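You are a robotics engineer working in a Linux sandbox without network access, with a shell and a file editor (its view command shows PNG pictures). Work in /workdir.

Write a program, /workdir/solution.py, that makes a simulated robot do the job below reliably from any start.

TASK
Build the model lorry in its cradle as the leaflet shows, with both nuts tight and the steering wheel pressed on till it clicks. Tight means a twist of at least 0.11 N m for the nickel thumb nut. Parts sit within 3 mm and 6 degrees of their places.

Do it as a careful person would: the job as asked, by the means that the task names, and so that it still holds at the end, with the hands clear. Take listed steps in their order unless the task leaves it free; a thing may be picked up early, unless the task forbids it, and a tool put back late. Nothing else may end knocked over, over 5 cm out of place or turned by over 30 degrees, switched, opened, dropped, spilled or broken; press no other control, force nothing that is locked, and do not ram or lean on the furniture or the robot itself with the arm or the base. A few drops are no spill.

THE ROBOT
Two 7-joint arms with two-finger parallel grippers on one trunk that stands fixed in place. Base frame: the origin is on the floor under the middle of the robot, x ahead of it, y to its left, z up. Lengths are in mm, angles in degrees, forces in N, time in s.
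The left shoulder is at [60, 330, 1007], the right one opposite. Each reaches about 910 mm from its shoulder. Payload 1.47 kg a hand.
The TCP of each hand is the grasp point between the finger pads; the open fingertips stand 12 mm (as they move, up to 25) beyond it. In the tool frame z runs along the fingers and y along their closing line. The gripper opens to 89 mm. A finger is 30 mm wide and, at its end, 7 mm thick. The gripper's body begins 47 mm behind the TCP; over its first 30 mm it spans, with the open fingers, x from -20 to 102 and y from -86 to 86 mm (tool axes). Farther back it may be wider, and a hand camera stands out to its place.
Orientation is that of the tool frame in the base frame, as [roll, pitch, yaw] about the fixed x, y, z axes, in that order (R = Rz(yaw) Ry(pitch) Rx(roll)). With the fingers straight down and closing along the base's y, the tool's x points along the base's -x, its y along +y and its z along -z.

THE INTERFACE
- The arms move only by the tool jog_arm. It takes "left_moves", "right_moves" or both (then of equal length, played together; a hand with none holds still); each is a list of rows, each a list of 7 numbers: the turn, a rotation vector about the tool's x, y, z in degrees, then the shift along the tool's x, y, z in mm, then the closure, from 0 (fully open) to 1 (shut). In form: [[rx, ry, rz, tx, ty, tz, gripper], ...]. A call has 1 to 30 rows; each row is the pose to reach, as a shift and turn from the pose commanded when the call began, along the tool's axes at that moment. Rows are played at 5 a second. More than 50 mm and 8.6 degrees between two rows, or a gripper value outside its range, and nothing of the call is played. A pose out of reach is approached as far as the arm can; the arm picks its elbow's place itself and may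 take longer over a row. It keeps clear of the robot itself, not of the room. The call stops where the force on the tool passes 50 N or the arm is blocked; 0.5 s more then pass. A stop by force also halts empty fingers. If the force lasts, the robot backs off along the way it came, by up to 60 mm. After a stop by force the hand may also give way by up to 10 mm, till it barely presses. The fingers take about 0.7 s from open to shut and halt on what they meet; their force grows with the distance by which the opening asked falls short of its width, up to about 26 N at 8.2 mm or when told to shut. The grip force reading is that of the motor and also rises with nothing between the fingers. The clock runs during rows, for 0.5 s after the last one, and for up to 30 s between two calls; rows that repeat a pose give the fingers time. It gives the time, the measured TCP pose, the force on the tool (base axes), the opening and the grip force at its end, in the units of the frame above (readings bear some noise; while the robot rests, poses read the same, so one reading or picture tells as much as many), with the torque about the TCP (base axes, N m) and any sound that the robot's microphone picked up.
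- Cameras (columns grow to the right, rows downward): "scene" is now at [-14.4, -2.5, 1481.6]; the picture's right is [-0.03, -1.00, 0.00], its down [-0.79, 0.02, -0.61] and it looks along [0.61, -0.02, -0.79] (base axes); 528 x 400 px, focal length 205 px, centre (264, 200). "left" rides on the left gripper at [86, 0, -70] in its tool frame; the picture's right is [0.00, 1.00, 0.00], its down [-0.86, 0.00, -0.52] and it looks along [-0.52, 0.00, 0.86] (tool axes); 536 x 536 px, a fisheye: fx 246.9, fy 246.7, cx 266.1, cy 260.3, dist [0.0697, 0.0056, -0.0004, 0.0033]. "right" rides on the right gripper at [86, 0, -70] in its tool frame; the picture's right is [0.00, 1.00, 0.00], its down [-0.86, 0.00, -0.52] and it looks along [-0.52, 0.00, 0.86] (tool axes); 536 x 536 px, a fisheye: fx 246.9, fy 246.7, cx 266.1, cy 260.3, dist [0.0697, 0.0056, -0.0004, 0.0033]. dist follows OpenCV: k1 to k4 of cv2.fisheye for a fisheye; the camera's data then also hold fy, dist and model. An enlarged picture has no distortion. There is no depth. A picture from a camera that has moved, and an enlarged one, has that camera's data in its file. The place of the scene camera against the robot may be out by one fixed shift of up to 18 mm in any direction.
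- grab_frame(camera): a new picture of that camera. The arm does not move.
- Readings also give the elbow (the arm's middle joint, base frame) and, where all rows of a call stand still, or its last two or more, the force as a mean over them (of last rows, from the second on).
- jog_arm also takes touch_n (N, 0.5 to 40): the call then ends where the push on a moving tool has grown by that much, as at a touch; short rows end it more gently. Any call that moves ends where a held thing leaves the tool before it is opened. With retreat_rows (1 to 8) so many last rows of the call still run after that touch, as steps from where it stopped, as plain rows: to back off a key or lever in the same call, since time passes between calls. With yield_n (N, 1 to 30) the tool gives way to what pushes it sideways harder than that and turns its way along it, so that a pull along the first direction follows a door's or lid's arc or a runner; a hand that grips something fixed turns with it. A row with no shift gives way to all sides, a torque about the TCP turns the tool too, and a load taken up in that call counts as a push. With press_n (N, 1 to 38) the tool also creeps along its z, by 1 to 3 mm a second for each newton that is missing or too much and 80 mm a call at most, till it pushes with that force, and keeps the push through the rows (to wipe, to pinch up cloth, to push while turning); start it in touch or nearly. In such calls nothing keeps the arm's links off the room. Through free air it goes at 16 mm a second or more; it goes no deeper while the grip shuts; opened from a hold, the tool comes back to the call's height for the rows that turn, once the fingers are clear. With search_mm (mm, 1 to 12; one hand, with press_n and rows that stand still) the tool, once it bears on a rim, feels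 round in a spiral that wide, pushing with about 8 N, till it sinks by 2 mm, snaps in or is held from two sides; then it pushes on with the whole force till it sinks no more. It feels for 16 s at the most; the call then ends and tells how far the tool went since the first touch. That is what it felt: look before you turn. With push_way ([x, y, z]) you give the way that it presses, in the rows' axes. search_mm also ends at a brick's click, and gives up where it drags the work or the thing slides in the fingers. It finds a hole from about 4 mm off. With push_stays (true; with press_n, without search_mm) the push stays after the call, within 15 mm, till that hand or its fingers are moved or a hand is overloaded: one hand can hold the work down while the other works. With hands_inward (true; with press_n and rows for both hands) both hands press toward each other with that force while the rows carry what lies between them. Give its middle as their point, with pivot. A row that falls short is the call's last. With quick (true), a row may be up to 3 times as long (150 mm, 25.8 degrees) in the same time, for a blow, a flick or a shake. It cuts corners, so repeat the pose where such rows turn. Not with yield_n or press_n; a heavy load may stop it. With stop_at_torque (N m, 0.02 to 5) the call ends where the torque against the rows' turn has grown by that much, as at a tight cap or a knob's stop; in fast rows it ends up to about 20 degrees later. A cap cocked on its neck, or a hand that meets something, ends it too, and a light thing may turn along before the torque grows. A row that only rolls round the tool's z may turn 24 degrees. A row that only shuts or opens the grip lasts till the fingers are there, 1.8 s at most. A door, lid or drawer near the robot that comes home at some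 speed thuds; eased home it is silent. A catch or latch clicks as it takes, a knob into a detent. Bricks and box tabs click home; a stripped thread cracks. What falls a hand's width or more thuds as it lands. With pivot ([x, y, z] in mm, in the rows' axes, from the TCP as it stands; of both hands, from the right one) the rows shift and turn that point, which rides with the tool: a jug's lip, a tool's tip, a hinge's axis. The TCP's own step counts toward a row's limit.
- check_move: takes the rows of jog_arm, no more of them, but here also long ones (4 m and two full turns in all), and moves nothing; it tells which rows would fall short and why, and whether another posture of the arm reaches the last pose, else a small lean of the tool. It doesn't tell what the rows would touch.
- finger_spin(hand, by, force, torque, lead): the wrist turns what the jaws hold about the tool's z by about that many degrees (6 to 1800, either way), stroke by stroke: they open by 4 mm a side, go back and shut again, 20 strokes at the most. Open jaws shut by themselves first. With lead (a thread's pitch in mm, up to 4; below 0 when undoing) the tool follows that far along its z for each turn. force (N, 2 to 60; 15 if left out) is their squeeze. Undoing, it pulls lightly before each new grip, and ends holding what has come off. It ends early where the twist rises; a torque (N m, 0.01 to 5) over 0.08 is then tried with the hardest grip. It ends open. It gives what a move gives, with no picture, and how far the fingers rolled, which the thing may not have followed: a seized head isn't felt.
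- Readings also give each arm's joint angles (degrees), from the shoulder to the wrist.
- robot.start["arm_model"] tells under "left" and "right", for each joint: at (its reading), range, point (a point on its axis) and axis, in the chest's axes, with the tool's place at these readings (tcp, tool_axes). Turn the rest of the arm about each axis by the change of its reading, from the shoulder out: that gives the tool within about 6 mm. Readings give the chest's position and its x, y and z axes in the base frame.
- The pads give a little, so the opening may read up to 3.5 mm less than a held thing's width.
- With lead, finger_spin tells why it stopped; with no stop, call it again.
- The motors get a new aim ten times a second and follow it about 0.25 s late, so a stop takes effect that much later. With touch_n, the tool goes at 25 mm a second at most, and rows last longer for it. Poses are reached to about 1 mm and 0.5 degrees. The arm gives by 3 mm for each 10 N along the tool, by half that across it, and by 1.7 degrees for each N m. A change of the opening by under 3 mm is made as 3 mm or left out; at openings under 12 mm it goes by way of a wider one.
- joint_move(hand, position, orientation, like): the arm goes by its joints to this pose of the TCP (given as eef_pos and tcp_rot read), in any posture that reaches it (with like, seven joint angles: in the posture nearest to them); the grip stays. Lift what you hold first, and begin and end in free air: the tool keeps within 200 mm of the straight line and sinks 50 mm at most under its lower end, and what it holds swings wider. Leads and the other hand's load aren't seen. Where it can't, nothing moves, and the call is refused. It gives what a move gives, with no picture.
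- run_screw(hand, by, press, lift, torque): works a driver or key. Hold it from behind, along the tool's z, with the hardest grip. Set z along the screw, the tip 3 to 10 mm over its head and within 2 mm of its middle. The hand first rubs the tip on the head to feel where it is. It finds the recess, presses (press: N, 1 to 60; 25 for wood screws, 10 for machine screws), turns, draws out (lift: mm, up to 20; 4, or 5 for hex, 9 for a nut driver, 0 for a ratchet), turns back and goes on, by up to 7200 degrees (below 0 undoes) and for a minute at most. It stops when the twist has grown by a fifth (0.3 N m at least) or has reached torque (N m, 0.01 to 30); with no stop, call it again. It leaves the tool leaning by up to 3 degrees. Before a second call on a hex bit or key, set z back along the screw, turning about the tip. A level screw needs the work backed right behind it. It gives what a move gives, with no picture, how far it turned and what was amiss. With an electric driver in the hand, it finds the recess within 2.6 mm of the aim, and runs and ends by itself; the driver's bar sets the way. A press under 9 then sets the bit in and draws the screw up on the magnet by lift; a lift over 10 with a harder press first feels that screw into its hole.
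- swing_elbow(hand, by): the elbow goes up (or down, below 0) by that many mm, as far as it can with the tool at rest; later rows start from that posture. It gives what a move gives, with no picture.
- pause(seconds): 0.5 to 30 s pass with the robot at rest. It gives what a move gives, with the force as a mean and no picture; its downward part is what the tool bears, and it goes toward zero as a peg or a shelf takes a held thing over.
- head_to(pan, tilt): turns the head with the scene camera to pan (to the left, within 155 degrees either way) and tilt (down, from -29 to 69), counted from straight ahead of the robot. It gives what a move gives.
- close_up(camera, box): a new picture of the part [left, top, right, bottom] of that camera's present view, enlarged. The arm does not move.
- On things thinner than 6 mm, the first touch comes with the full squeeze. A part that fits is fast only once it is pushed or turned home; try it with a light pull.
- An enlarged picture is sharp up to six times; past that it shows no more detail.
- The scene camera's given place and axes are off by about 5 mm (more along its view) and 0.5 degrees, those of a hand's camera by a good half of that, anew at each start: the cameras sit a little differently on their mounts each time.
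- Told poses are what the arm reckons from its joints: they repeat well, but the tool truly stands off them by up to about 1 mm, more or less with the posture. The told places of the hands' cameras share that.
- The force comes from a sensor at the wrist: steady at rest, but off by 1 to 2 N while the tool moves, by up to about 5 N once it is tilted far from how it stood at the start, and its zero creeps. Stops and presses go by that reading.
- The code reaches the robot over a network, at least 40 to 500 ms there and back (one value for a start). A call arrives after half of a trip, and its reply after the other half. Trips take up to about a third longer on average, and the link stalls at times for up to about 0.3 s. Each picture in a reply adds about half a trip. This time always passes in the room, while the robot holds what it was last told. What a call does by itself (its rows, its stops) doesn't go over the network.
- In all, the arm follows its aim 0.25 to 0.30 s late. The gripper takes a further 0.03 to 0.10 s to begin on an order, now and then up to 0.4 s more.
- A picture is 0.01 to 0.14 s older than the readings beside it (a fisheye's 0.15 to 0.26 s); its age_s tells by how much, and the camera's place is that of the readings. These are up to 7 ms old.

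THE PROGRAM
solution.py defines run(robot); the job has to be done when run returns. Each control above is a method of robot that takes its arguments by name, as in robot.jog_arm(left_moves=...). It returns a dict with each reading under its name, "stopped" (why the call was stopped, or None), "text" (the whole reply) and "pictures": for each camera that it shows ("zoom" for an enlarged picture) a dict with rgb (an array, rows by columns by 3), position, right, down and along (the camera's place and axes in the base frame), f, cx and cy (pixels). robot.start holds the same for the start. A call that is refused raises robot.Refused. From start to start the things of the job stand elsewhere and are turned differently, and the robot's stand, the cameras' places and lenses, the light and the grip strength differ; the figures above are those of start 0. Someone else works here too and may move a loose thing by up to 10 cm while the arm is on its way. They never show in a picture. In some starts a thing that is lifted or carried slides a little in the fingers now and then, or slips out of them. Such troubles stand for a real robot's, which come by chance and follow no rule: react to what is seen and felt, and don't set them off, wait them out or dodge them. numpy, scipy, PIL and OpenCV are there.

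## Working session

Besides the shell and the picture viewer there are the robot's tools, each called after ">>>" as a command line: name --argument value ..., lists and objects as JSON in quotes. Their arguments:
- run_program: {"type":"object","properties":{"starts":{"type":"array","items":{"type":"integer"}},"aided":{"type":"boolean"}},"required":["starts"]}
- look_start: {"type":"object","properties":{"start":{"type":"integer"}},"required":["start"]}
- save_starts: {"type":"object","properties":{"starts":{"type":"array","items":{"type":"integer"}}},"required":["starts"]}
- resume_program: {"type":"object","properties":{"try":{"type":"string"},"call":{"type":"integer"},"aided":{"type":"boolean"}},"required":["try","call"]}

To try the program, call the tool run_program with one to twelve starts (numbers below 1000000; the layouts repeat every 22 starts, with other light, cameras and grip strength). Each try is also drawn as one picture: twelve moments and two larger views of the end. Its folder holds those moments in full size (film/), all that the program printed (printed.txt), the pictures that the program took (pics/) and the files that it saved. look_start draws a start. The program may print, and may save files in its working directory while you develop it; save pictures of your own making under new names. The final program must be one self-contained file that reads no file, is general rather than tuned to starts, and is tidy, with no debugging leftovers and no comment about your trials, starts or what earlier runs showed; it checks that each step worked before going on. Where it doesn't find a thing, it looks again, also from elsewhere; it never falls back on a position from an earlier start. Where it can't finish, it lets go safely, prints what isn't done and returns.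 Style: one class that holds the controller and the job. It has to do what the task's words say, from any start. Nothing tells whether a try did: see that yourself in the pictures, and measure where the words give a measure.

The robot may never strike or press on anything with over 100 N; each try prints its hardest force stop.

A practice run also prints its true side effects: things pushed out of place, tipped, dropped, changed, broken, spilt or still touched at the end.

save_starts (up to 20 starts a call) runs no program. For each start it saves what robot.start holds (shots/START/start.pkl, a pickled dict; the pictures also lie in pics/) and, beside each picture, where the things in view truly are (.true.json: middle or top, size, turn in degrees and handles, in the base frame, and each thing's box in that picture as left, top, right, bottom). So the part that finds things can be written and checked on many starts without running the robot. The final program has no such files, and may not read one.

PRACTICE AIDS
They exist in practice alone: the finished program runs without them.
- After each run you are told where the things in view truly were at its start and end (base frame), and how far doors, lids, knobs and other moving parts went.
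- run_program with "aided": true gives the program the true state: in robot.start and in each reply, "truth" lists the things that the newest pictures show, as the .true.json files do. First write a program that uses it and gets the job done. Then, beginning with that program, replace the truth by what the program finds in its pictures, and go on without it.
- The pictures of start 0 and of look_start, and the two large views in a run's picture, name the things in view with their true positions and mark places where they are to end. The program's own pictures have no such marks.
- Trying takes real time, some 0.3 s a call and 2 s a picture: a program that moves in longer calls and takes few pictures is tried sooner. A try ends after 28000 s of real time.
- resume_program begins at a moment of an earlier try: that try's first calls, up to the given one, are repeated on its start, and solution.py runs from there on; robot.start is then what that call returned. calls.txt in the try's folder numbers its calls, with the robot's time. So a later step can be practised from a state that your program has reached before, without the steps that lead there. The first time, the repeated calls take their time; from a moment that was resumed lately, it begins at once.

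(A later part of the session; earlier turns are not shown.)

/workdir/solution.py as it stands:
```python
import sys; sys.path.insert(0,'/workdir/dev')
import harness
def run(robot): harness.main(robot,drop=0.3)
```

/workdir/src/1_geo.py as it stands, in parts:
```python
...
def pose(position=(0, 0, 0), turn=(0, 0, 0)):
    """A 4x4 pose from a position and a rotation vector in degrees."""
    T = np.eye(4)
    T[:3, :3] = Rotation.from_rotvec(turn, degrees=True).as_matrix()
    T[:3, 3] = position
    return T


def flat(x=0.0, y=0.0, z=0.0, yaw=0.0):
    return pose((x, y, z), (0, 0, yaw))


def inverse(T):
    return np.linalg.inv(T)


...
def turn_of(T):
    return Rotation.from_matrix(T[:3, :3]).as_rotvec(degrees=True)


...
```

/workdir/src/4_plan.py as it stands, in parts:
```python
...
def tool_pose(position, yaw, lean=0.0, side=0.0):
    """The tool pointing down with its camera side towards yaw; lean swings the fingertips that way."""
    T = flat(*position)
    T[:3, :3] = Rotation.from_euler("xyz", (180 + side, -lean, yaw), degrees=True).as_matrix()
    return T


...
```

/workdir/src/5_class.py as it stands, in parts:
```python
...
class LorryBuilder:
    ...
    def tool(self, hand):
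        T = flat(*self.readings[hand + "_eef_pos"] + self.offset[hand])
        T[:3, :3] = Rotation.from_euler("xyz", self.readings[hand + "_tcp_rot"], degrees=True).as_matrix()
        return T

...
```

```bash
cd /workdir; python3 dev/ev.py 049_start14 | head -70 | cut -c1-220
```

```text
0 cradle [433.43 -353.14 742.22] 90.14091683858695 0.4724071627870563
33 cal 0.63
36 cal 0.59
39 cal 0.62
42 cal 0.65
48 cal right [-1.15 -1.46 -3.42 -0.1 -0.16 -0.16 431.99 -353.55 90.22] 740.1584129650123 rms [0.05 0.06 0.25]
53 cal 0.51
56 cal 0.6
59 cal 0.59
62 cal 0.58
62 cal left [1.18 -2.36 -0.41 0.13 -0.24 0.1 432.01 -354.32 89.79] 740.1584129650123 rms [0.2 0.18 0.46]
62 found load bed [345.48 -616.88 740.16] 103.0 1.07
62 found radiator [594.62 -183.37 740.16] 94.9 1.01
62 found bonnet [533.15 -264.45 740.16] 153.0 0.99
62 found roof [533.55 -371.29 740.16] 138.7 0.95
62 found seat [362.86 -193.01 740.16] -125.7 0.93
62 found chassis [319.84 -361.67 740.16] 93.1 0.93
62 found nut [333.8 -498.47 740.16] 0.1 0.89
62 found steering wheel [561.63 -56.86 740.16] 0.0 0.88
62 found cab [391.55 -69.78 740.16] 7.6 0.84
62 found nut [239.64 -281.76 740.16] -0.1 0.82
62 found wheel set [439.4 -182.55 740.16] 119.4 0.79
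62 found wheel set [308.54 -118.79 740.16] 84.6 0.77
62 found board holder [503.5 -551.26 740.16] 111.2 0.73
62 holder ways [[0.7, 0.6, 0.33, 0.31], [0.66, 0.55, 0.73, 0.68]]
62 found wheel set [269.84 -206.67 740.16] 96.9 0.66
62 plan wheel set (right, c3.4 w4, tip, [0, 0, 12.22], [6.92, -0, 0], [0.22, -0, 0], goal 0 room 20.0) (+2)
67 refit wheel set [0.8 0.8 0.8] [-0.78 -0.33 -0.42] 0.04
67 plan wheel set (right, c2.0 w4, tip, [0, 0, 12.22], [-5.4, 0, 0], [0.22, -0, 0], goal 0 room 20.0) 
73 grasp [-0.72 -0.08 0.11]
81 down -0.1
83 placed wheel set [0.69 0.69 0.53 0.43]
83 sits [-0.41 -0.41 0.07] [-0.31 -0.13 0.15] aside 0.5 rise 0.3
83 plan wheel set (right, c2.7 w4, tip, [0, 0, 12.22], [6.92, -0, 0], [0.29, -0, 0], goal 0 room 20.0) (+1)
86 refit wheel set [0.66 0.66 0.66] [-0.56 -0.21 -0.4] -0.02
86 plan wheel set (right, c2.0 w4, tip, [0, 0, 12.22], [29.43, 0, 0], [0.29, -0, 0], goal 0 room 20.0) 
92 grasp [-0.12 0.59 0.49]
100 down -0.2
102 placed wheel set [0.69 0.69 0.54 0.4]
102 sits [-0.39 0.15 -0.01] [-0.28 -0.1 0.24] aside 0.5 rise 0.2
102 plan wheel set (right, c2.7 w4, tip, [0, 0, 12.22], [6.92, -0, 0], [0.24, -0, 0], goal 0 room 20.0) 
105 refit wheel set [0.01 0.01 0.06] [-25.06 18.01 -0.02] 5.66
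105 SETBACK the wheel set is not where it was
109 search wheel set [[302.88, -110.07, 749.98], [207.61, -159.7, 749.43]]
118 locate wheel set 0.81 [305.27 -114.63 758.36] 75.5
118 sits [308.23 125.2 -10.15] [-0.28 -0.45 -64.03] aside 332.7 rise -10.0
121 placed wheel set [0.71 0.71 0.7 0.42]
121 sits [-0.37 0.29 -0.33] [-0.18 -0.15 0.13] aside 0.5 rise -0.2
124 placed wheel set [0.73 0.73 0.73 0.44]
124 sits [-0.35 -0.34 -0.23] [-0.3 -0.09 0.13] aside 0.4 rise -0.0
124 plan wheel set (right, c2.2 w4, tip, [0, 0, 12.22], [-63.79, 0, 0.5], [0.26, -0, 0], goal 0 room 14.1) 
127 refit wheel set [0.81 0.81 0.81] [-0.16 0.36 0.01] -0.14
127 plan wheel set (right, c2.0 w4, tip, [0, 0, 12.22], [-63.94, 0, 0.5], [0.26, -0, 0], goal 0 room 14.1) 
133 grasp [-0.3 0.03 0.21]
141 down -0.2
143 placed wheel set [0.67 0.67 0.55 0.41]
143 sits [1.06 -0.84 0.21] [-0.29 0.39 0.14] aside 1.4 rise 0.5
143 plan chassis (right, c3.9 w44, tip, [16, 0, 16], [93.14, -0, 0], [90.25, -0, 0], goal 0 room 20.0) 
146 refit chassis [0.91 0.91 0.7 0.91 0.7] [0.34 -0.21 -0.47] 0.04
146 plan chassis (right, c3.6 w44, tip, [16, 0, 16], [93.17, 0, 0], [90.25, -0, 0], goal 0 room 20.0) 
152 grasp [0.6 -0.53 0.35]
160 down 0.1
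162 placed chassis [0.84 0.84 0.84 0.46]
162 sits [0 -0.24 -0.47] [0.11 -0.06 0.21] aside 0.2 rise -0.3
162 plan load bed (right, c6.2 w58, tip, [-2, 0, 5], [-76.98, 0, -0], [-89.74, -0, 0], goal 0 room 20.0) 
165 refit load bed [0.82 0.82 0.82] [-0.28 0.87 -0.58] 0.05
165 plan load bed (right, c5.6 w58, tip, [-2, 0, 5], [-76.93, 0, 0], [-89.74, -0, 0], goal 0 room 20.0) 
171 grasp [0.06 0.13 0.62]
185 down -0.0
187 placed load bed [0.68 0.68 0.52 0.52]
```

```bash
cd /workdir; python3 dev/ev.py 049_start14 187 385 | cut -c1-220 | head -90
```

```text
187 placed load bed [0.68 0.68 0.52 0.52]
187 sits [-1.14 -0.26 0.86] [0.01 0.02 -0.13] aside 1.2 rise 0.9
187 plan nut (left, c12.5 w19, tip, [12.16, -0, -1.94], [14.94, 30, 0], [-59.78, 30, 0], goal 1 room 20.0) (+1)
190 refit nut [0.4 0.4 0.4] [-0.27 -0.22 0.08] 0.0
190 SETBACK the nut is not where it was
194 search nut [[451.43, -427.05, 802.25], [451.69, -392.49, 802.04], [334.0, -498.58, 750.15]]
203 locate nut 0.11 [423.9 -434.27 807.57] 59.76
212 locate nut 0.25 [409.23 -439.39 786.02] 90.0
221 locate nut 0.11 [435.62 -471.02 871.54] 72.6
230 locate nut 0.75 [333.8 -498.77 744.82] 0.0
230 sits [-71.56 99.35 -58.74] [0 0 1.73] aside 122.4 rise -58.7
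230 sits [-123.56 99.35 -58.74] [0 0 1.73] aside 158.5 rise -58.7
233 placed load bed [0.66 0.65 0.66 0.65]
233 sits [-0.17 -0.21 0.03] [-0.19 0.08 -0.19] aside 0.2 rise 0.2
233 plan nut (right, c4.7 w19, tip, [0, 0, 7], [-13.05, -0, -0], [-59.86, 0.17, 0.13], goal 0 room 20.0) 
236 refit nut [0.57 0.57 0.57] [-0.5 -0.02 0.08] -0.0
236 plan nut (right, c4.6 w19, tip, [0, 0, 7], [-13.05, -0, -0], [-59.86, 0.17, 0.13], goal 0 room 20.0) 
242 grasp [0.23 0.08 0.13]
252 down -0.2
254 placed nut [0.5 0.5 0.51 0.23]
254 sits [-0.45 -0.08 0.59] [0.02 -0.6 -0.01] aside 0.5 rise 0.7
301 placed nut [0.49 0.49 0.52 0.24]
301 sits [0.59 0.36 0.64] [-0.03 0.51 0.01] aside 0.7 rise 0.7
307 REACH row 15 (row 15: the arm would meet the other arm; short by 40.0 mm and 2.0 degrees)'}

310 REACH row 1'}

311 joint_move
301 plan nut (left, c12.5 w19, tip, [12.16, -0, -1.94], [14.94, 30, 0], [-59.1, 30, 0], goal 0 room 20.0) 
311 unwound [73 -5 -10 105 -1 79 1] [61 -5 1 105 -0 79 0]
313 REACH row 4 (row 4: the arm would meet the other arm; short by 21.0 mm and 5.0 degrees)'}

313 SETBACK the left arm was stopped on its way
314 REACH row 1 (row 1: the arm would meet the other arm; short by 17.0 mm and 0.0 degrees)'}

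316 REACH row 2 (row 2: the arm would meet the other arm; short by 37.0 mm and 3.0 degrees)'}

318 REACH row 2 (row 2: the arm would meet the other arm; short by 15.0 mm and 6.0 degrees)'}

319 REACH row 1 (row 1: the arm would meet the other arm; short by 23.0 mm and 0.0 degrees)'}

321 REACH row 2 (row 2: the arm would meet the other arm; short by 17.0 mm and 6.0 degrees)'}

322 REACH row 1 (row 1: the arm would meet the other arm; short by 23.0 mm and 0.0 degrees)'}

324 REACH row 2 (row 2: the arm would meet the other arm; short by 17.0 mm and 6.0 degrees)'}

325 REACH row 1 (row 1: the arm would meet the other arm; short by 23.0 mm and 0.0 degrees)'}

327 REACH row 2 (row 2: the arm would meet the other arm; short by 17.0 mm and 6.0 degrees)'}

328 REACH row 1 (row 1: the arm would meet the other arm; short by 23.0 mm and 0.0 degrees)'}

314 plan nut (left, c12.0 w19, tip, [12.16, -0, -1.94], [-45.06, 30, -0], [-59.1, 30, 0], goal 0 room 20.0) 
328 SETBACK the left arm is stuck
329 REACH row 1 (row 1: the arm would meet the other arm; short by 30.0 mm and 0.0 degrees)'}

331 REACH row 2 (row 2: the arm would meet the other arm; short by 36.0 mm and 3.0 degrees)'}

333 REACH row 2 (row 2: the arm would meet the other arm; short by 16.0 mm and 6.0 degrees)'}

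334 REACH row 1 (row 1: the arm would meet the other arm; short by 23.0 mm and 0.0 degrees)'}

336 REACH row 2 (row 2: the arm would meet the other arm; short by 17.0 mm and 6.0 degrees)'}

337 REACH row 1 (row 1: the arm would meet the other arm; short by 23.0 mm and 0.0 degrees)'}

339 REACH row 2 (row 2: the arm would meet the other arm; short by 17.0 mm and 6.0 degrees)'}

340 REACH row 1 (row 1: the arm would meet the other arm; short by 23.0 mm and 0.0 degrees)'}

342 REACH row 2 (row 2: the arm would meet the other arm; short by 17.0 mm and 6.0 degrees)'}

343 REACH row 1 (row 1: the arm would meet the other arm; short by 23.0 mm and 0.0 degrees)'}

329 plan nut (left, c12.0 w19, tip, [12.16, -0, -1.94], [-45.06, 30, -0], [-59.1, 30, 0], goal 0 room 20.0) 
343 SETBACK the left arm is stuck
344 REACH row 1 (row 1: the arm would meet the other arm; short by 30.0 mm and 0.0 degrees)'}

346 REACH row 2 (row 2: the arm would meet the other arm; short by 37.0 mm and 3.0 degrees)'}

348 REACH row 2 (row 2: the arm would meet the other arm; short by 17.0 mm and 6.0 degrees)'}

349 REACH row 1 (row 1: the arm would meet the other arm; short by 23.0 mm and 0.0 degrees)'}

351 REACH row 2 (row 2: the arm would meet the other arm; short by 17.0 mm and 6.0 degrees)'}

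352 REACH row 1 (row 1: the arm would meet the other arm; short by 23.0 mm and 0.0 degrees)'}

354 REACH row 2 (row 2: the arm would meet the other arm; short by 17.0 mm and 6.0 degrees)'}
```

```bash
cd /workdir; cat src/6_survey.py; cat src/4_plan.py
```

```text
    # ------------------------------------------------------------ getting to know the place

    def nearest_hand(self, point):
        return min(HANDS, key=lambda hand: np.linalg.norm(point - self.shoulder[hand]))

    def find_cradle(self):
        views = list(self.lens.values())
        height = min(self.tool(hand)[2, 3] for hand in HANDS)
        for turn in (0, 30, -25):
            if turn:
                for hand in HANDS:
                    bearing = heading(np.array([500, 0]) - self.shoulder[hand][:2]) + turn
                    place = self.shoulder[hand] + flat(yaw=bearing)[:3, 0] * 350
                    self.follow(hand, self.sweep(hand, self.tool(hand), tool_pose((*place[:2], height + 70), bearing, 25)))
                views = [self.picture(hand) for hand in HANDS]
            T, score = self.fit_cradle(spot_cradle(views, height), views)
            LOG('cradle', T[:3, 3], yaw_of(T), score)
            if score > 0.2:
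                self.cradle = make_thing(CRADLE, T)
                self.things = [self.cradle]
                return
        raise Setback("the cradle was not found")

    def fit_cradle(self, guess, views):
        """The cradle's pose and score, trying it both ways round."""
        fits = []
        for way in (guess, guess @ flat(yaw=180)):
            T, _ = search(CRADLE.shape, way, views, (10, 10, 10, 0, 0, 4), pitch=2)
            fits.append(refine(CRADLE.shape, T, views, (5, 5, 5, 0, 0, 3), grain=0.5))
        return max(fits, key=lambda fit: fit[1])

    def overlook(self, hand, point, height=350):
        """Put the hand's camera high over a point of the table."""
        bearing = self.bearing(hand, point)
        place = np.r_[point[:2], self.level + height] - 65 * flat(yaw=bearing)[:3, 0]
        self.travel(hand, self.within_reach(hand, tool_pose(place, bearing, 15)))

    def tiles(self):
        """Points of the table from above which the whole work place is seen."""
        frame = self.cradle.pose @ flat(yaw=180 * (self.cradle.pose[:2, 1] @ self.cradle.pose[:2, 3] > 0))
        return moved(frame, [(245, 70, 10), (245, -210, 10), (-15, -150, 10), (-15, 80, 10), (-275, -130, 10), (-275, 100, 10)])

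    def survey(self):
        """Look over the table, calibrate both cameras and list what there is."""
        if self.cradle is None:
            self.find_cradle()
        for hand in HANDS:
            self.follow(hand, [flat(z=max(self.level + 360 - self.tool(hand)[2, 3], 0)) @ self.tool(hand)])
            self.park(hand)
        self.mount_error = {hand: np.eye(4) for hand in HANDS}
        first = self.nearest_hand(self.cradle.pose[:3, 3])
        order = sorted(HANDS, key=lambda hand: hand == first)
        views = []
        for hand in order:
            for point in self.tiles():
                if self.nearest_hand(point) == hand:
                    self.overlook(hand, point)
                    views += [(hand, self.picture(hand)), (hand, self.picture(hand, point, 400))]
        pictures = [view for _, view in views]
        self.cradle.pose, _ = self.fit_cradle(self.cradle.pose, pictures[1::2])
        self.others, _ = lay_of_the_table(pictures, self.things, self.cradle.pose[:3, 3])
        for hand in reversed(order):
            try:
                self.calibrate(hand)
            except Setback:
                if hand == first:
                    raise
                self.recover()
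        for hand, view in views:
            view.pose = view.pose @ self.mount_error[hand]
        self.take_stock(pictures[1::2], LOOSE)
        self.others, self.free_top = lay_of_the_table(pictures, self.things, self.cradle.pose[:3, 3])
        KEEP('survey', (views, self.cradle.pose))

    def calibrate(self, hand):
        """Find how the hand's camera really sits, from the cradle seen from four sides and one touch on it."""
        middle = moved(self.cradle.pose, (0, 0, 10))
        bearing, corners, fits = self.bearing(hand, middle), box(-108, 108, -52, 52, 0, 10), []
        for roll, height, back in ((-125, 110, 60), (-40, 160, -20), (40, 110, 70), (125, 160, 0)):
            yaw = bearing + roll
            self.travel(hand, self.raised_clear(hand, tool_pose(middle + height * UP - back * flat(yaw=yaw)[:3, 0], yaw)))
            view = self.picture(hand, middle, 260)
            T, _ = search(CRADLE.shape, self.cradle.pose, [view], (12, 12, 10, 0, 0, 2), pitch=1.5)
            for grain in (0.5, 0.25, 0.15):
                T, score = refine(CRADLE.shape, T, [view], (3, 3, 3, 1, 1, 1), grain=grain)
            SHOW('cal', view, [(CRADLE.shape, T)], score)
            if score > 0.25:
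                fits.append((view.pose, moved(inverse(view.pose) @ T, corners)))
        if len(fits) < 3:
            raise Setback("the %s camera does not show the cradle well enough" % hand)
        level, above = self.level, tool_pose(middle + 42 * UP, bearing + 90)
        if stretch_of(self.shoulder[hand], above) < 640:
            self.travel(hand, flat(z=60) @ above, 0)
            if not self.follow(hand, [above], touch_n=3) or self.follow(hand, [flat(z=-35) @ above], step=1.5, touch_n=2):
                raise Setback("the cradle is not at the height where it was seen")
            level = self.tool(hand)[2, 3] - tip_of(0) - 10
            self.follow(hand, [flat(z=60) @ above], FULL_OPENING)

        def misfit(x):
            error, cradle = pose(x[:3], x[3:6]), flat(x[6], x[7], level, x[8])
            return np.r_[np.ravel([moved(camera @ error, seen) - moved(cradle, corners) for camera, seen in fits]),
                         x[:6] / (20, 20, 20, 3, 3, 3)]

        x = least_squares(misfit, np.r_[np.zeros(6), middle[:2], yaw_of(self.cradle.pose)], loss="cauchy", f_scale=0.7).x
        LOG('cal', hand, x.round(2), level, 'rms', misfit(x)[:-6].reshape(-1, 3).std(0).round(2))
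        self.mount_error[hand] = pose(x[:3], x[3:6])
        if hand == self.nearest_hand(middle):
            self.cradle.pose = flat(x[6], x[7], level, x[8])

    def of_kind(self, *kinds):
        return [thing for thing in self.things if thing.kind in kinds]

    def missing(self, kind):
        return kind.count - len(self.of_kind(kind))

    def take_stock(self, views, kinds):
        """Add what the views show of the kinds and is not listed yet."""
        found = [thing for view in views for thing in sightings(view, kinds, self.level)]
        for thing in sorted(found, key=lambda thing: -thing.score):
            if thing.score > 0.38 and self.missing(thing.kind) and all(overlap(thing, other) < 0.3 for other in self.things):
                self.things.append(thing)
                LOG('found', thing.kind.name, thing.pose[:3, 3], round(yaw_of(thing.pose), 1), round(thing.score, 2))
                if thing.kind is HOLDER:
                    self.list_boards(thing, views)

    def list_boards(self, holder, views):
        """Find which way round the holder stands, and which of its slots are full."""
        def board(kind, T):
            return make_thing(kind, T, np.mean([refine(kind.shape, T, [view], (1.5, 1.5, 1.5, 0, 0, 1), grain=0.4)[1] for view in views]))

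        views = [weighed(view, SIDE_BOARD, self.things) for view in views if shows(view, holder.pose[:3, 3], 60)]
        ways = []
        for way in holder.pose @ HOLDER.alike:
            slots = sorted((board(kind, way @ flat(0, y, 4)) for kind, y in BOARDS_IN_HOLDER), key=lambda board: -board.score)
            ways.append([board for kind in BOARDS for board in [b for b in slots if b.kind is kind][:self.missing(kind)]])
        LOG('holder ways', [np.round([b.score for b in boards], 2) for boards in ways])
        boards = max(ways, key=lambda boards: sum(board.score for board in boards))
        self.things += [board for board in boards if board.score > 0.2 or not self.searches]

    def in_holder(self, thing):
        return thing.kind in BOARDS and thing.seat is None and any(overlap(thing, holder) > 0.9 for holder in self.of_kind(HOLDER))

    def forget(self, *things):
        """Strike things that are not where they were thought to be off the list."""
        self.last_seen = moved(things[0].pose, things[0].kind.middle)
        self.things = [other for other in self.things if not any(other is thing for thing in things)]

    def look_round(self, point, size):
        """Pictures of a place from three sides."""
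        hand = self.nearest_hand(point)
        bearing, distance = self.bearing(hand, point), np.linalg.norm((point - self.shoulder[hand])[:2])
        lean = pose(point, np.interp(distance, (150, 300, 660, 820), (25, 0, 0, -35)) * flat(yaw=bearing)[:3, 1])
        rolls = np.array([-115, 0, 115]) * (1 if wrap(yaw_of(self.tool(hand)) - bearing) < 0 else -1)
        views = []
        for roll in rolls + 12 * (self.searches % 3 - 1):
            tool = lean @ tool_pose(max(75, 0.8 * size - 70) * UP, bearing + roll)
            self.travel(hand, self.raised_clear(hand, tool, FULL_OPENING), FULL_OPENING)
            views.append(self.picture(hand, point, size))
        return views

    def find_near(self, kind, place):
        """Look from three sides for a thing that lies near a place, any way up; lists it and gives it, or None."""
        for _ in range(2):
            views = [weighed(view, kind, self.things) for view in self.look_round(place, kind.size + 90)]
            KEEP('locate', (kind, views, self.things, place, (self.level, self.likely_poses)))
            thing = locate(kind, views, self.screens(flat(*place)), place, self.level, self.likely_poses)
            SHOW('locate ' + kind.name, views, [(kind.shape, thing.pose)], thing.score, moved(thing.pose, kind.middle), tilt_of(thing.pose[:3, 2]))
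            looked_at, place = place, moved(thing.pose, kind.middle)
            if not LOCATED / 2 < thing.score < 1.5 * LOCATED or np.linalg.norm(place - looked_at) < 30:
                break
        if thing.score < LOCATED:
            return None
        self.things.append(thing)
        self.last_seen, thing.untouched = None, False
        distance = cKDTree(moved(thing.pose, kind.shape.cloud)[:, :2]).query(self.others[:, :2])[0]
        self.others = self.others[distance > 20]
        if kind is HOLDER:
            self.list_boards(thing, views)
        return thing

    def look_for(self, kind):
        """Search for a missing thing: where it was last seen, then all over the table."""
        self.searches += 1
        start = self.cradle.pose[:3, 3] if self.last_seen is None else np.r_[self.last_seen[:2], self.level]
        shift, tried = flat(yaw=137 * self.searches)[:3, 0] * 30, []
        for point in [start, *sorted(self.tiles() + shift, key=lambda tile: np.linalg.norm(tile - start))]:
            hand = self.nearest_hand(point)
            self.overlook(hand, point, 260 if point is start else 320)
            view = weighed(self.picture(hand, point, 380), kind, self.things)
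            leads = leads_in(view, kind, self.free_top, self.others[:0 if self.last_seen is None else None])
            SHOW('search ' + kind.name, view, [], leads)
            for lead in leads + [start + 20 * UP] * (point is start and self.last_seen is not None):
                if all(np.linalg.norm(lead - other) > 25 for other in tried):
                    tried.append(lead)
                    thing = self.find_near(kind, lead)
                    if thing is not None:
                        return thing
        self.last_seen = None
        raise Setback("a %s was not found" % kind.name)


# ---------------------------------------------------------------- hands and holds

HANDS = ("left", "right")
SENSE = {"left": -1, "right": 1}  # the arms' joints count as mirror images
FULL_OPENING = 89.0
MOST_TILT = 76
CAMERA_MOUNT = pose((86.3, 0, -70.2), (0, -31.13, 0)) @ flat(yaw=90)


def tool_pose(position, yaw, lean=0.0, side=0.0):
    """The tool pointing down with its camera side towards yaw; lean swings the fingertips that way."""
    T = flat(*position)
    T[:3, :3] = Rotation.from_euler("xyz", (180 + side, -lean, yaw), degrees=True).as_matrix()
    return T


def angles_of(tool):
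    roll, pitch, yaw = Rotation.from_matrix(tool[:3, :3]).as_euler("xyz", degrees=True)
    return np.array([yaw, -pitch, wrap(roll - 180)])


def heading(vector):
    return np.degrees(np.arctan2(vector[..., 1], vector[..., 0]))


def gap_between(one, other):
    """The distance and the angle between two poses."""
    return np.linalg.norm(one[:3, 3] - other[:3, 3]), np.linalg.norm(turn_of(one @ inverse(other)))


def between(start, end, step=45.0, turn=7.5):
    """Poses along the straight way from start to end, no farther apart than step and turn."""
    shift, spin = end[:3, 3] - start[:3, 3], turn_of(end @ inverse(start))
    count = int(max(np.linalg.norm(shift) / step, np.linalg.norm(spin) / turn)) + 1
    return [nudged(start, np.r_[shift, spin] * i / count) for i in range(1, count + 1)]


def stretch_of(shoulder, tools):
    """How far the wrist is from the shoulder for tool poses; the straight arm gives 649."""
    offset = tools[..., :3, 3] - 247 * tools[..., :3, 2] - shoulder
    along = (offset * tools[..., :3, 2]).sum(-1)
    return np.hypot(along, np.sqrt((offset ** 2).sum(-1) - along ** 2) - 76)


def strain_of(shoulder, tools):
    """How awkward tool poses are for an arm; infinite where it cannot take them and lift from them."""
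    stretch = np.maximum(stretch_of(shoulder, tools), stretch_of(shoulder - 45 * UP, tools))
    wrist = tools[..., :3, 3] - 247 * tools[..., :3, 2] - shoulder
    near = np.minimum(*(np.linalg.norm(v[..., :2], axis=-1) for v in (wrist, tools[..., :3, 3] - shoulder)))
    roll = abs(wrap(heading(tools[..., :3, 0]) - heading(wrist)))
    tilt = tilt_of(-tools[..., :3, 2])
    strain = tilt / 12 + (np.maximum(stretch - 600, 0) + np.maximum(roll - 115, 0) + np.maximum(280 - near, 0) / 2) / 25
    return np.where((stretch < 642) & (near > 210) & (roll < 160), strain, np.inf)


def way_out(tool):
    """The steepest way up that keeps a thing between the jaws."""
    way = UP - tool[2, 1] * tool[:3, 1]
    return way / np.linalg.norm(way)


def tip_of(opening):
    """How far the fingertips stand beyond the TCP."""
    return np.interp(opening, (0, 8, 22, 36, 49, 62, 75, 89), (24.5, 25.4, 25.4, 24.7, 23.3, 21, 17.4, 12))


def opening_for(width):
    return np.clip(width + 8, 13, FULL_OPENING)


def hand_boxes(inner, outer):
    """Boxes (x0, x1, y0, y1, z0, z1) round the hand's half on +y, for jaws between two openings. Fingers first."""
    tip = tip_of(inner)
    fingers = [(-15, 15, inner / 2, outer / 2 + thick, tip_of(outer) - high, tip - low)
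               for low, high, thick in ((0, 17, 7), (17, 39, 11.5), (39, 50, 16), (50, 60, 30))]
    return np.array([*fingers, (-22, 22, 0, 68 + 0.23 * outer, -115, tip - 60), (-24, 108, 0, 28, -120, -44),
                     (-46, 46, 0, 55, -170, -70), (-55, 55, 0, 55, -310, -170)])


def hand_screen(opening):
    """The parts of the hand that can hide things from its camera."""
    solids = mirrored([box(*bounds) for bounds in hand_boxes(opening + 0.4, opening + 0.4)[:4]], "y")
    solids += [box(-16, 16, -80, 80, -70, tip_of(opening) - 60), box(-38, 38, -50, 50, -120, -47)]
    return SimpleNamespace(solids=solids, planes=[planes_of(solid) for solid in solids])


def gaps_to(tools, boxes, points):
    """The distances of points from the hand's boxes; either the tool poses or the points may be many."""
    local = np.einsum("...i,...ij->...j", points - tools[..., :3, 3], tools[..., :3, :3])[..., None, :]
    local[..., 1] = abs(local[..., 1])
    gaps = np.maximum(np.maximum(boxes[:, ::2] - local, local - boxes[:, 1::2]), 0)
    return np.sqrt(np.einsum("...i,...i", gaps, gaps).min(-1))


def nearest_to(tool, boxes, cloud):
    """The distance from the hand's boxes to the nearest of the points, up to 20, and that point."""
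    local = (cloud - tool[:3, 3]) @ tool[:3, :3]
    local[:, 1] = abs(local[:, 1])
    near = cloud[((local > boxes[:, ::2].min(0) - 20) & (local < boxes[:, 1::2].max(0) + 20)).all(1)]
    gaps = gaps_to(tool, boxes, near)
    return (min(gaps.min(), 20), near[gaps.argmin()]) if len(near) else (20, None)


def clearance(tool, boxes, cloud):
    return nearest_to(tool, boxes, cloud)[0]


def lowest_of(tools, boxes):
    """The height of the boxes' lowest corner for tool poses."""
    corners = np.vstack([box(x0, x1, -y1, y1, z0, z1) for x0, x1, _, y1, z0, z1 in boxes])
    return (tools[..., 2, :3] @ corners.T).min(-1) + tools[..., 2, 3]


def thinned(cloud, middle):
    """Fewer points, the more so the farther they are from the middle; the highest of each cell stays."""
    cloud = cloud[np.argsort(-cloud[:, 2])]
    cell = 2.0 ** np.searchsorted((45, 70, 130), np.linalg.norm(cloud[:, :2] - middle[:2], axis=1))
    keys = np.floor(cloud / cell[:, None] / (1.3, 1.3, 3)) @ (1, 4096, 4096 ** 2) + cell * 4096 ** 3
    return cloud[np.unique(keys, return_index=True)[1]]


def holds_of(kind, frame, width):
    """For each way the tool may point at a thing: the places from which it pinches it, and how poor a hold each is."""
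    cloud, middle = moved(inverse(frame), kind.shape.cloud), moved(inverse(frame), kind.middle)
    face, back = (cloud[(abs(cloud[:, 1] - y) < 0.35) & (abs(cloud[:, 0]) < 55)] for y in (width / 2, -width / 2))
    face = face[cKDTree(back[:, ::2]).query(face[:, ::2])[0] < 3]
    sides = np.ptp(face[:, ::2], axis=0)
    thin = kind in BOARDS and sides.min() < 2
    face = face[np.unique(np.round(face / (1 if thin else max(2, np.sqrt(sides.prod()) / 14))), axis=0, return_index=True)[1]]
    for camera_side, lean in itertools.product(HALF_TURN, range(-180, 180, 10)):
        T = tool_pose((0, 0, 0), camera_side, lean)
        spots, weight = face @ T[:3, [0, 2]], middle @ T[:3, [0, 2]]
        tips = lattice(weight[0] + np.arange(-36, 37, 2), np.arange(spots[:, 1].min() + 2, spots[:, 1].max() + 7), 0)
        tips = tips.reshape(-1, 3)[:, :2]
        depth, aside = tips[:, 1:] - spots[:, 1], tips[:, :1] - spots[:, 0]
        inset = np.minimum(np.minimum(depth, 35 - depth), 15 - abs(aside))
        good = inset.max(1) > (0.3 if thin else 2)
        tips, inset = tips[good], inset[good]
        share = (inset > 0) / (inset > 0).sum(1, keepdims=True)
        centre = share @ spots
        spread = np.sqrt(np.maximum(share @ (spots ** 2).sum(1) - (centre ** 2).sum(1), 0))
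        lever = abs((centre - weight) @ (AHEAD @ T[:3, [0, 2]]))
        costs = (0.6 * np.maximum(7 - inset.max(1), 0) + lever / 12 + 6 / (1 + spread)
                 + abs(tips[:, 0] - centre[:, 0]) / 15 + np.maximum(tips[:, 1] - centre[:, 1] - 10, 0) / 30)
        fair = costs < costs.min() + (11 if thin else 5)
        places = moved(frame, (tips[fair] - (0, tip_of(width))) @ T[:3, [0, 2]].T)
        yield SimpleNamespace(width=width, turn=frame @ T, places=places, costs=costs[fair])


def cheapest(costs, sides, limit):
    """The hold whose cost, with the strain and crowding on each side, is least and under the limit.

    A side is (tool poses by hold and choice, strains, room so far, boxes, cloud). Each point found to be
    in the way of one candidate is tried on all the others. Gives the cost, the hold and its choices.
    """
    while True:
        burdens = [np.where(room > 1.4, strains + np.maximum(6 / np.maximum(room, 1) - 0.5, 0), np.inf)
                   for _, strains, room, _, _ in sides]
        totals = costs + sum(burden.min(1) for burden in burdens)
        hold = totals.argmin()
        if totals[hold] >= limit:
            return None
        choices, settled = [burden[hold].argmin() for burden in burdens], True
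        for (tools, _, room, boxes, cloud), choice, burden in zip(sides, choices, burdens):
            gap, point = nearest_to(tools[hold, choice], boxes, cloud)
            if gap < 0.97 * min(room[hold, choice], 12):
                alive = (totals - burden.min(1).clip(max=1e6))[:, None] + burden < limit
                room[alive] = np.minimum(room[alive], gaps_to(tools[alive], boxes, point))
                settled = False
        if settled:
            return totals[hold], hold, choices
```

```bash
cd /workdir; cat dev/then.sh dev/wrap.sh; sed -n 1,140p dev/harness.py; ls dev
```

```text
#!/bin/bash
# usage: then.sh MODULE RUN CALL
printf "import sys; sys.path.insert(0,'/workdir/dev')\nimport harness,$1\ndef run(robot): harness.main(robot,'$2',$3,$1.then)\n" > /workdir/solution.py
#!/bin/bash
# usage: [DROP=p] wrap.sh [RUN CALL]
if [ -n "$1" ]; then A=",'$1',$2"; fi
printf "import sys; sys.path.insert(0,'/workdir/dev')\nimport harness\ndef run(robot): harness.main(robot$A,drop=${DROP:-0})\n" > /workdir/solution.py
import os,sys,glob,types,time,pickle,numpy as np
sys.path.insert(0,'/workdir/dev')
np.set_printoptions(suppress=True,linewidth=250,precision=2)
def load():
    src=''.join(open(f).read() for f in sorted(glob.glob('/workdir/src/*.py')))
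    m=types.ModuleType('job'); import linecache; linecache.cache['job.py']=(len(src),None,src.splitlines(True),'job.py')
    exec(compile(src,'job.py','exec'),m.__dict__); return m
class Spy:
    b=None
    def __init__(s,r):
        s.r=r; s.start=r.start; s.Refused=r.Refused; s.out=open('log.txt','w',buffering=1); s.n=0; s.t0=time.time()
    def truth(s): return getattr(s,'__dict__').get('last',{}).get('truth')
    def log(s,*a): print(*a,file=s.out)
    def __getattr__(s,name):
        def f(**k):
            t=time.time(); s.n+=1
            try: r=getattr(s.r,name)(**k)
            except Exception as e: s.log(s.n,name,'REFUSED',e); raise
            h=k.get('hand') or k.get('camera') or ('left' if 'left_moves' in k else 'right' if 'right_moves' in k else getattr(s,'h','right')); s.h=h; s.last=r
            opt={a:b for a,b in k.items() if 'moves' not in a and a not in('hand','camera','position','orientation','like')}
            if h+'_eef_pos' in r:
                extra={a:b for a,b in r.items() if not a.startswith(('left_','right_','chest','head','stopped in')) and 'joints allow' not in a and a not in('t','text','stopped','pictures','truth')}
                s.log(s.n,'%.0f/%.0f'%(time.time()-s.t0,r['t']),name[:5],h[0],len(k.get(h+'_moves',[])),opt or '',r[h+'_eef_pos'],r[h+'_tcp_rot'],'w',r[h+'_gripper_width'],'F',r[h+'_force'],np.round(r[h+'_joint angles']).astype(int).tolist(),(r['stopped'] or '')[:70],extra or '')
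            if getattr(s,'b',None) is not None and s.b.held is not None and r.get('pictures') and r.get('truth'):
                Ti=np.linalg.inv(s.b.tool(h)); c=[(Ti@np.r_[t['centre'],1],t) for t in r['truth'] if s.b.held.kind.name in t['name'] and 'centre' in t]
                if c: p,t=min(c,key=lambda x:np.linalg.norm(x[0])); s.log('   truth in hand',p[:3],'tilt',t.get('tilt'))
            elif name=='check_move': s.log(s.n,'check',r['text'][:200])
            if 'left the tool' in (r.get('stopped') or '') and os.path.exists('/workdir/dev/ABORT'): print('SLIP',s.b.held and s.b.held.kind.name,s.n); s.r.pause(seconds=1); raise RuntimeError('slip')
            return r
        return f
def hooks(J,spy):
    import cv2,os
    J.LOG=spy.log; os.makedirs('dbg',exist_ok=True)
    def SHOW(tag,view,items,*info,screens=()):
        ims=[]
        for v in view if isinstance(view,list) else [view]:
            im=v.rgb.copy()
            for sh,T in items:
                for u in J.visible_edges(sh,T,v,screens,500).pixels: cv2.circle(im,tuple(np.round(u*8).astype(int)),6,(255,0,255),-1,cv2.LINE_AA,3)
            ims.append(cv2.resize(im,(536,536)))
        im=np.hstack(ims)
        cv2.putText(im,f'{spy.n} {tag}',(4,18),0,.6,(255,255,0),1,cv2.LINE_AA)
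        cv2.imwrite(f'dbg/{spy.n:03d}_{tag.replace(" ","_")}.jpg',im[...,::-1]); spy.log('  ',tag,*[np.round(x,2).tolist() if tag[:6]=='search' else np.round(x,2) for x in info])
        if tag[:5] not in('lorry','locat'): pickle.dump((slim(view),[T for _,T in items]),open(f'dbg/{spy.n:03d}_{tag.replace(" ","_")}.pkl','wb'))
    J.SHOW=SHOW
    def KEEP(name,x):
        if name=='locate': save(J,(x[0],[slim(v) for v in x[1]],*x[2:],spy.truth()),'dbg/%03d_case.pkl'%spy.n)
        else: pickle.dump(x,open(name+'.pkl','wb'))
    J.KEEP=KEEP
def slim(v): return types.SimpleNamespace(**{**{k:x for k,x in vars(v).items() if k not in('evidence','depth')},'mask':None})
def named(J):
    d={k:v for k,v in vars(J).items() if k.isupper() and isinstance(v,types.SimpleNamespace)}
    for i,st in enumerate(J.LEAFLET):
        d['step%d'%i]=st
        for j,x in enumerate(st.seats): d['seat%d_%d'%(i,j)]=x
    return d
def save(J,obj,f):
    ids={id(v):k for k,v in named(J).items()}
    class P(pickle.Pickler):
        def persistent_id(s,o): return ids.get(id(o))
    P(open(f,'wb')).dump(obj)
def restore(J,f):
    d=named(J)
    class U(pickle.Unpickler):
        def persistent_load(s,k): return d[k]
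    return U(open(f,'rb')).load()
def upgrade(J,b):
    for k,v in dict(failed_holds=[],searches=0,likely_poses=[]).items(): vars(b).setdefault(k,v)
    for v in b.lens.values():
        if 'tone' not in vars(v): v.tone=J.tone_of(v.rgb); v.mask=None
    for t in b.things: vars(t).setdefault('untouched',True)
def inject(J,b,spy,p,seed):
    """dev: open the jaws at a random moment of a carry, on the move"""
    rng=np.random.default_rng(seed); call=b.call; st={}
    def wrapped(name,**k):
        if b.held is None: st.clear()
        elif name=='jog_arm' and len(k)==1:
            (key,rows),=k.items(); hand=key[:-6]
            if 'left' not in st: st['left']=int(rng.choice([rng.integers(0,3),rng.integers(3,24)],p=[.25,.75])) if rng.random()<p(b.held) else 10**6
            n=st['left']; st['left']-=len(rows)
            if n<len(rows):
                w=b.width(hand); rows=[list(r) for r in rows[:min(n+2,29)]]; rows+=[list(rows[-1])]
                for r in rows[n:]: r[6]=max(1-max(w+9,14)/89,0)
                call(name,**{key:rows}); r=call(name,**{key:[[0]*6+[1.0]]*2}); th=b.held; st['left']=10**6
                spy.log('INJECT',th.kind.name,'height',J.moved(b.tool(hand)@J.inverse(th.grip),th.kind.shape.corners)[:,2].min().round()-740,'w',b.width(hand))
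                if b.width(hand)<w-1 or b.width(hand)<0.5: return {**r,'stopped':'the held thing left the tool'}
                return {**r,'stopped':None} if len(rows)>=len(k[key]) else {**r,'stopped':'injected stop'}
        return call(name,**k)
    b.call=wrapped
def main(robot,run=None,call=0,then=None,drop=0):
    import traceback
    J=load(); spy=Spy(robot); hooks(J,spy); extra=None
    if run:
        st,extra=restore(J,min(glob.glob('/workdir/runs/%s*/state_%03d.pkl'%(run,call)),key=len))
        b=J.LorryBuilder.__new__(J.LorryBuilder); vars(b).update(st); b.robot=spy; spy.n=call
        upgrade(J,b)
    else: b=J.LorryBuilder(spy)
    def CHECK(loc={}):
        save(J,({k:v for k,v in vars(b).items() if k!='robot' and not callable(v)},{k:v for k,v in loc.items() if k in('step','plan','seat')}),'state_%03d.pkl'%spy.n)
    J.CHECK=CHECK; spy.b=b; log=J.LOG; row=[0,0]
    def LOG(*a):
        log(*a)
        if a[0]=='SETBACK':
            n=sum(t.done for t in b.things); row[:]=[row[0]+1 if n==row[1] else 1,n]
            if row[0]>7: raise RuntimeError('stuck')
    J.LOG=LOG
    class Fresh:
        def __contains__(s,i): return not any(i==id(t) for t in located)
    located=[]; fresh=Fresh(); loc=J.locate
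    J.locate=lambda *a: (located.append(loc(*a)),located[-1])[1]
    if drop: inject(J,b,spy,lambda th:drop if th.score!=th.score or id(th) in fresh else drop/5,int(time.time()))
    try: then(J,b,types.SimpleNamespace(**extra)) if then else b.run()
    except Exception as e: spy.log(traceback.format_exc()); print('EXC',repr(e)[:200])
__pycache__
bias.py
build.py
cal0.py
close.pkl
col0.py
col1.py
cover.py
cradles.pkl
cradles2.pkl
dbg.py
det0.py
dims.py
dims2.py
e1.py
e2.py
e3.py
e4.py
e5.py
ed.py
ev.py
exp1.py
exp2.py
exp3.py
find0.py
geo.py
harness.py
joints.py
lg.py
lib0.py
lib1.py
loc1.py
locall.py
mdl.py
meas.py
obs0.py
off.py
ortho0.py
pic.py
plan0.py
refit.pkl
show.py
stat0.py
sum.py
survey12.pkl
survey15.pkl
survey17.pkl
survey2.pkl
survey20.pkl
survey5.pkl
survey6.pkl
survey7.pkl
survey9.pkl
t1.py
t2.py
t3.py
then.sh
world12.pkl
world15.pkl
world17.pkl
world2.pkl
world20.pkl
world5.pkl
world6.pkl
world7.pkl
wrap.sh
```

```bash
cd /workdir; ls runs/049_start14/state_*; cat > dev/e6.py <<'E'
import numpy as np
def then(J,b,x):
    h='right'; sh=b.shoulder[h]
    for bearing in (15,-30,50):
      for r in (260,220,190,160,130,100):
        out=[]
        for lean in (0,-20,20):
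          for roll in (0,60,-60,120,-120):
            p=sh+J.flat(yaw=bearing)[:3,0]*r; p[2]=b.level+27
            T=J.pose(p,-lean*J.flat(yaw=bearing)[:3,1])@J.tool_pose((0,0,0),bearing+roll)
            now=b.tool(h)
            way=[J.flat(z=80)@T,T]
            rows=[[*(J.turn_of(W@J.inverse(now))@now[:3,:3]).tolist(),*((W[:3,3]-now[:3,3])@now[:3,:3]).tolist(),0] for W in way]
            rep=b.robot.r.check_move(right_moves=rows)
            t=rep['text']
            out.append('.' if 'short' not in t and 'fall' not in t else 'B' if 'body' in t or 'trunk' in t or 'itself' in t else 'J' if 'joint' in t else 'X')
            if out[-1]!='.' : b.robot.log(bearing,r,lean,roll,t[:300])
          out.append(' ')
        print(bearing,r,''.join(out))
E
dev/then.sh e6 049_start14 301
```

```text
runs/049_start14/state_000.pkl
runs/049_start14/state_063.pkl
runs/049_start14/state_080.pkl
runs/049_start14/state_084.pkl
runs/049_start14/state_099.pkl
runs/049_start14/state_103.pkl
runs/049_start14/state_107.pkl
runs/049_start14/state_125.pkl
runs/049_start14/state_140.pkl
runs/049_start14/state_144.pkl
runs/049_start14/state_159.pkl
runs/049_start14/state_163.pkl
runs/049_start14/state_179.pkl
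runs/049_start14/state_188.pkl
runs/049_start14/state_192.pkl
runs/049_start14/state_234.pkl
runs/049_start14/state_251.pkl
runs/049_start14/state_256.pkl
runs/049_start14/state_303.pkl
runs/049_start14/state_314.pkl
runs/049_start14/state_329.pkl
runs/049_start14/state_344.pkl
runs/049_start14/state_359.pkl
runs/049_start14/state_374.pkl
runs/049_start14/state_389.pkl
runs/049_start14/state_404.pkl
```

>>> resume_program --try "049_start14" --call 301

```text
start 14: the program crashed; ended at 625 s after 0 calls; force stops 0; side effects: none; picture: runs/050_start14/film.png
truly, at the start (base frame, mm): wheel set middle [309.0, -120.0, 759.0], turned -96.0 degrees; wheel set middle [439.0, -184.0, 759.0], turned 119.0 degrees; wheel set middle [270.0, -208.0, 759.0], turned -83.0 degrees; lorry chassis middle [320.0, -363.0, 767.0], turned -87.0 degrees; brass radiator middle [595.0, -185.0, 757.0], turned 94.0 degrees; teal bonnet middle [534.0, -266.0, 755.0], turned 153.0 degrees; red seat middle [363.0, -194.0, 753.0], turned 54.0 degrees; cream cab middle [392.0, -71.0, 769.0], turned 7.0 degrees; teal cab roof middle [533.0, -373.0, 747.0], turned -42.0 degrees; load bed middle [345.0, -618.0, 753.0], turned 103.0 degrees; side board middle [451.0, -572.0, 758.0], turned -69.0 degrees; side board middle [485.0, -559.0, 758.0], turned -69.0 degrees; end board middle [519.0, -546.0, 758.0], turned -69.0 degrees; end board middle [552.0, -533.0, 758.0], turned -69.0 degrees; steering wheel middle [562.0, -59.0, 744.0], turned -176.0 degrees; nickel thumb nut middle [333.0, -500.0, 745.0], turned 101.0 degrees
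truly, at the end (base frame, mm): wheel set middle [433.0, -287.0, 769.0], turned -90.0 degrees; wheel set middle [432.0, -381.0, 769.0], turned 90.0 degrees; wheel set middle [433.0, -424.0, 769.0], turned -90.0 degrees; lorry chassis middle [433.0, -355.0, 789.0], turned -90.0 degrees; brass radiator middle [595.0, -185.0, 757.0], turned 94.0 degrees; teal bonnet middle [534.0, -266.0, 755.0], turned 153.0 degrees; red seat middle [363.0, -194.0, 753.0], turned 54.0 degrees; cream cab middle [392.0, -71.0, 769.0], turned 7.0 degrees; teal cab roof middle [533.0, -373.0, 747.0], turned -42.0 degrees; load bed middle [433.0, -404.0, 798.0], turned 91.0 degrees; side board middle [451.0, -572.0, 758.0], turned -69.0 degrees; side board middle [485.0, -559.0, 758.0], turned -69.0 degrees; end board middle [519.0, -546.0, 758.0], turned -69.0 degrees; end board middle [552.0, -533.0, 758.0], turned -69.0 degrees; steering wheel middle [562.0, -59.0, 744.0], turned -176.0 degrees; nickel thumb nut middle [433.0, -429.0, 800.0], turned 40.0 degrees
Traceback (most recent call last):
  File "solution.py", line 3, in run
    def run(robot): harness.main(robot,'049_start14',301,e6.then)
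                    ~~~~~~~~~~~~^^^^^^^^^^^^^^^^^^^^^^^^^^^^^^^^^
  File "/workdir/dev/harness.py", line 94, in main
    st,extra=restore(J,min(glob.glob('/workdir/runs/%s*/state_%03d.pkl'%(run,call)),key=len))
                       ~~~^^^^^^^^^^^^^^^^^^^^^^^^^^^^^^^^^^^^^^^^^^^^^^^^^^^^^^^^^^^^^^^^^^
ValueError: min() iterable argument is empty
```

```bash
cd /workdir; dev/then.sh e6 049_start14 303
```

```text
(no output)
```

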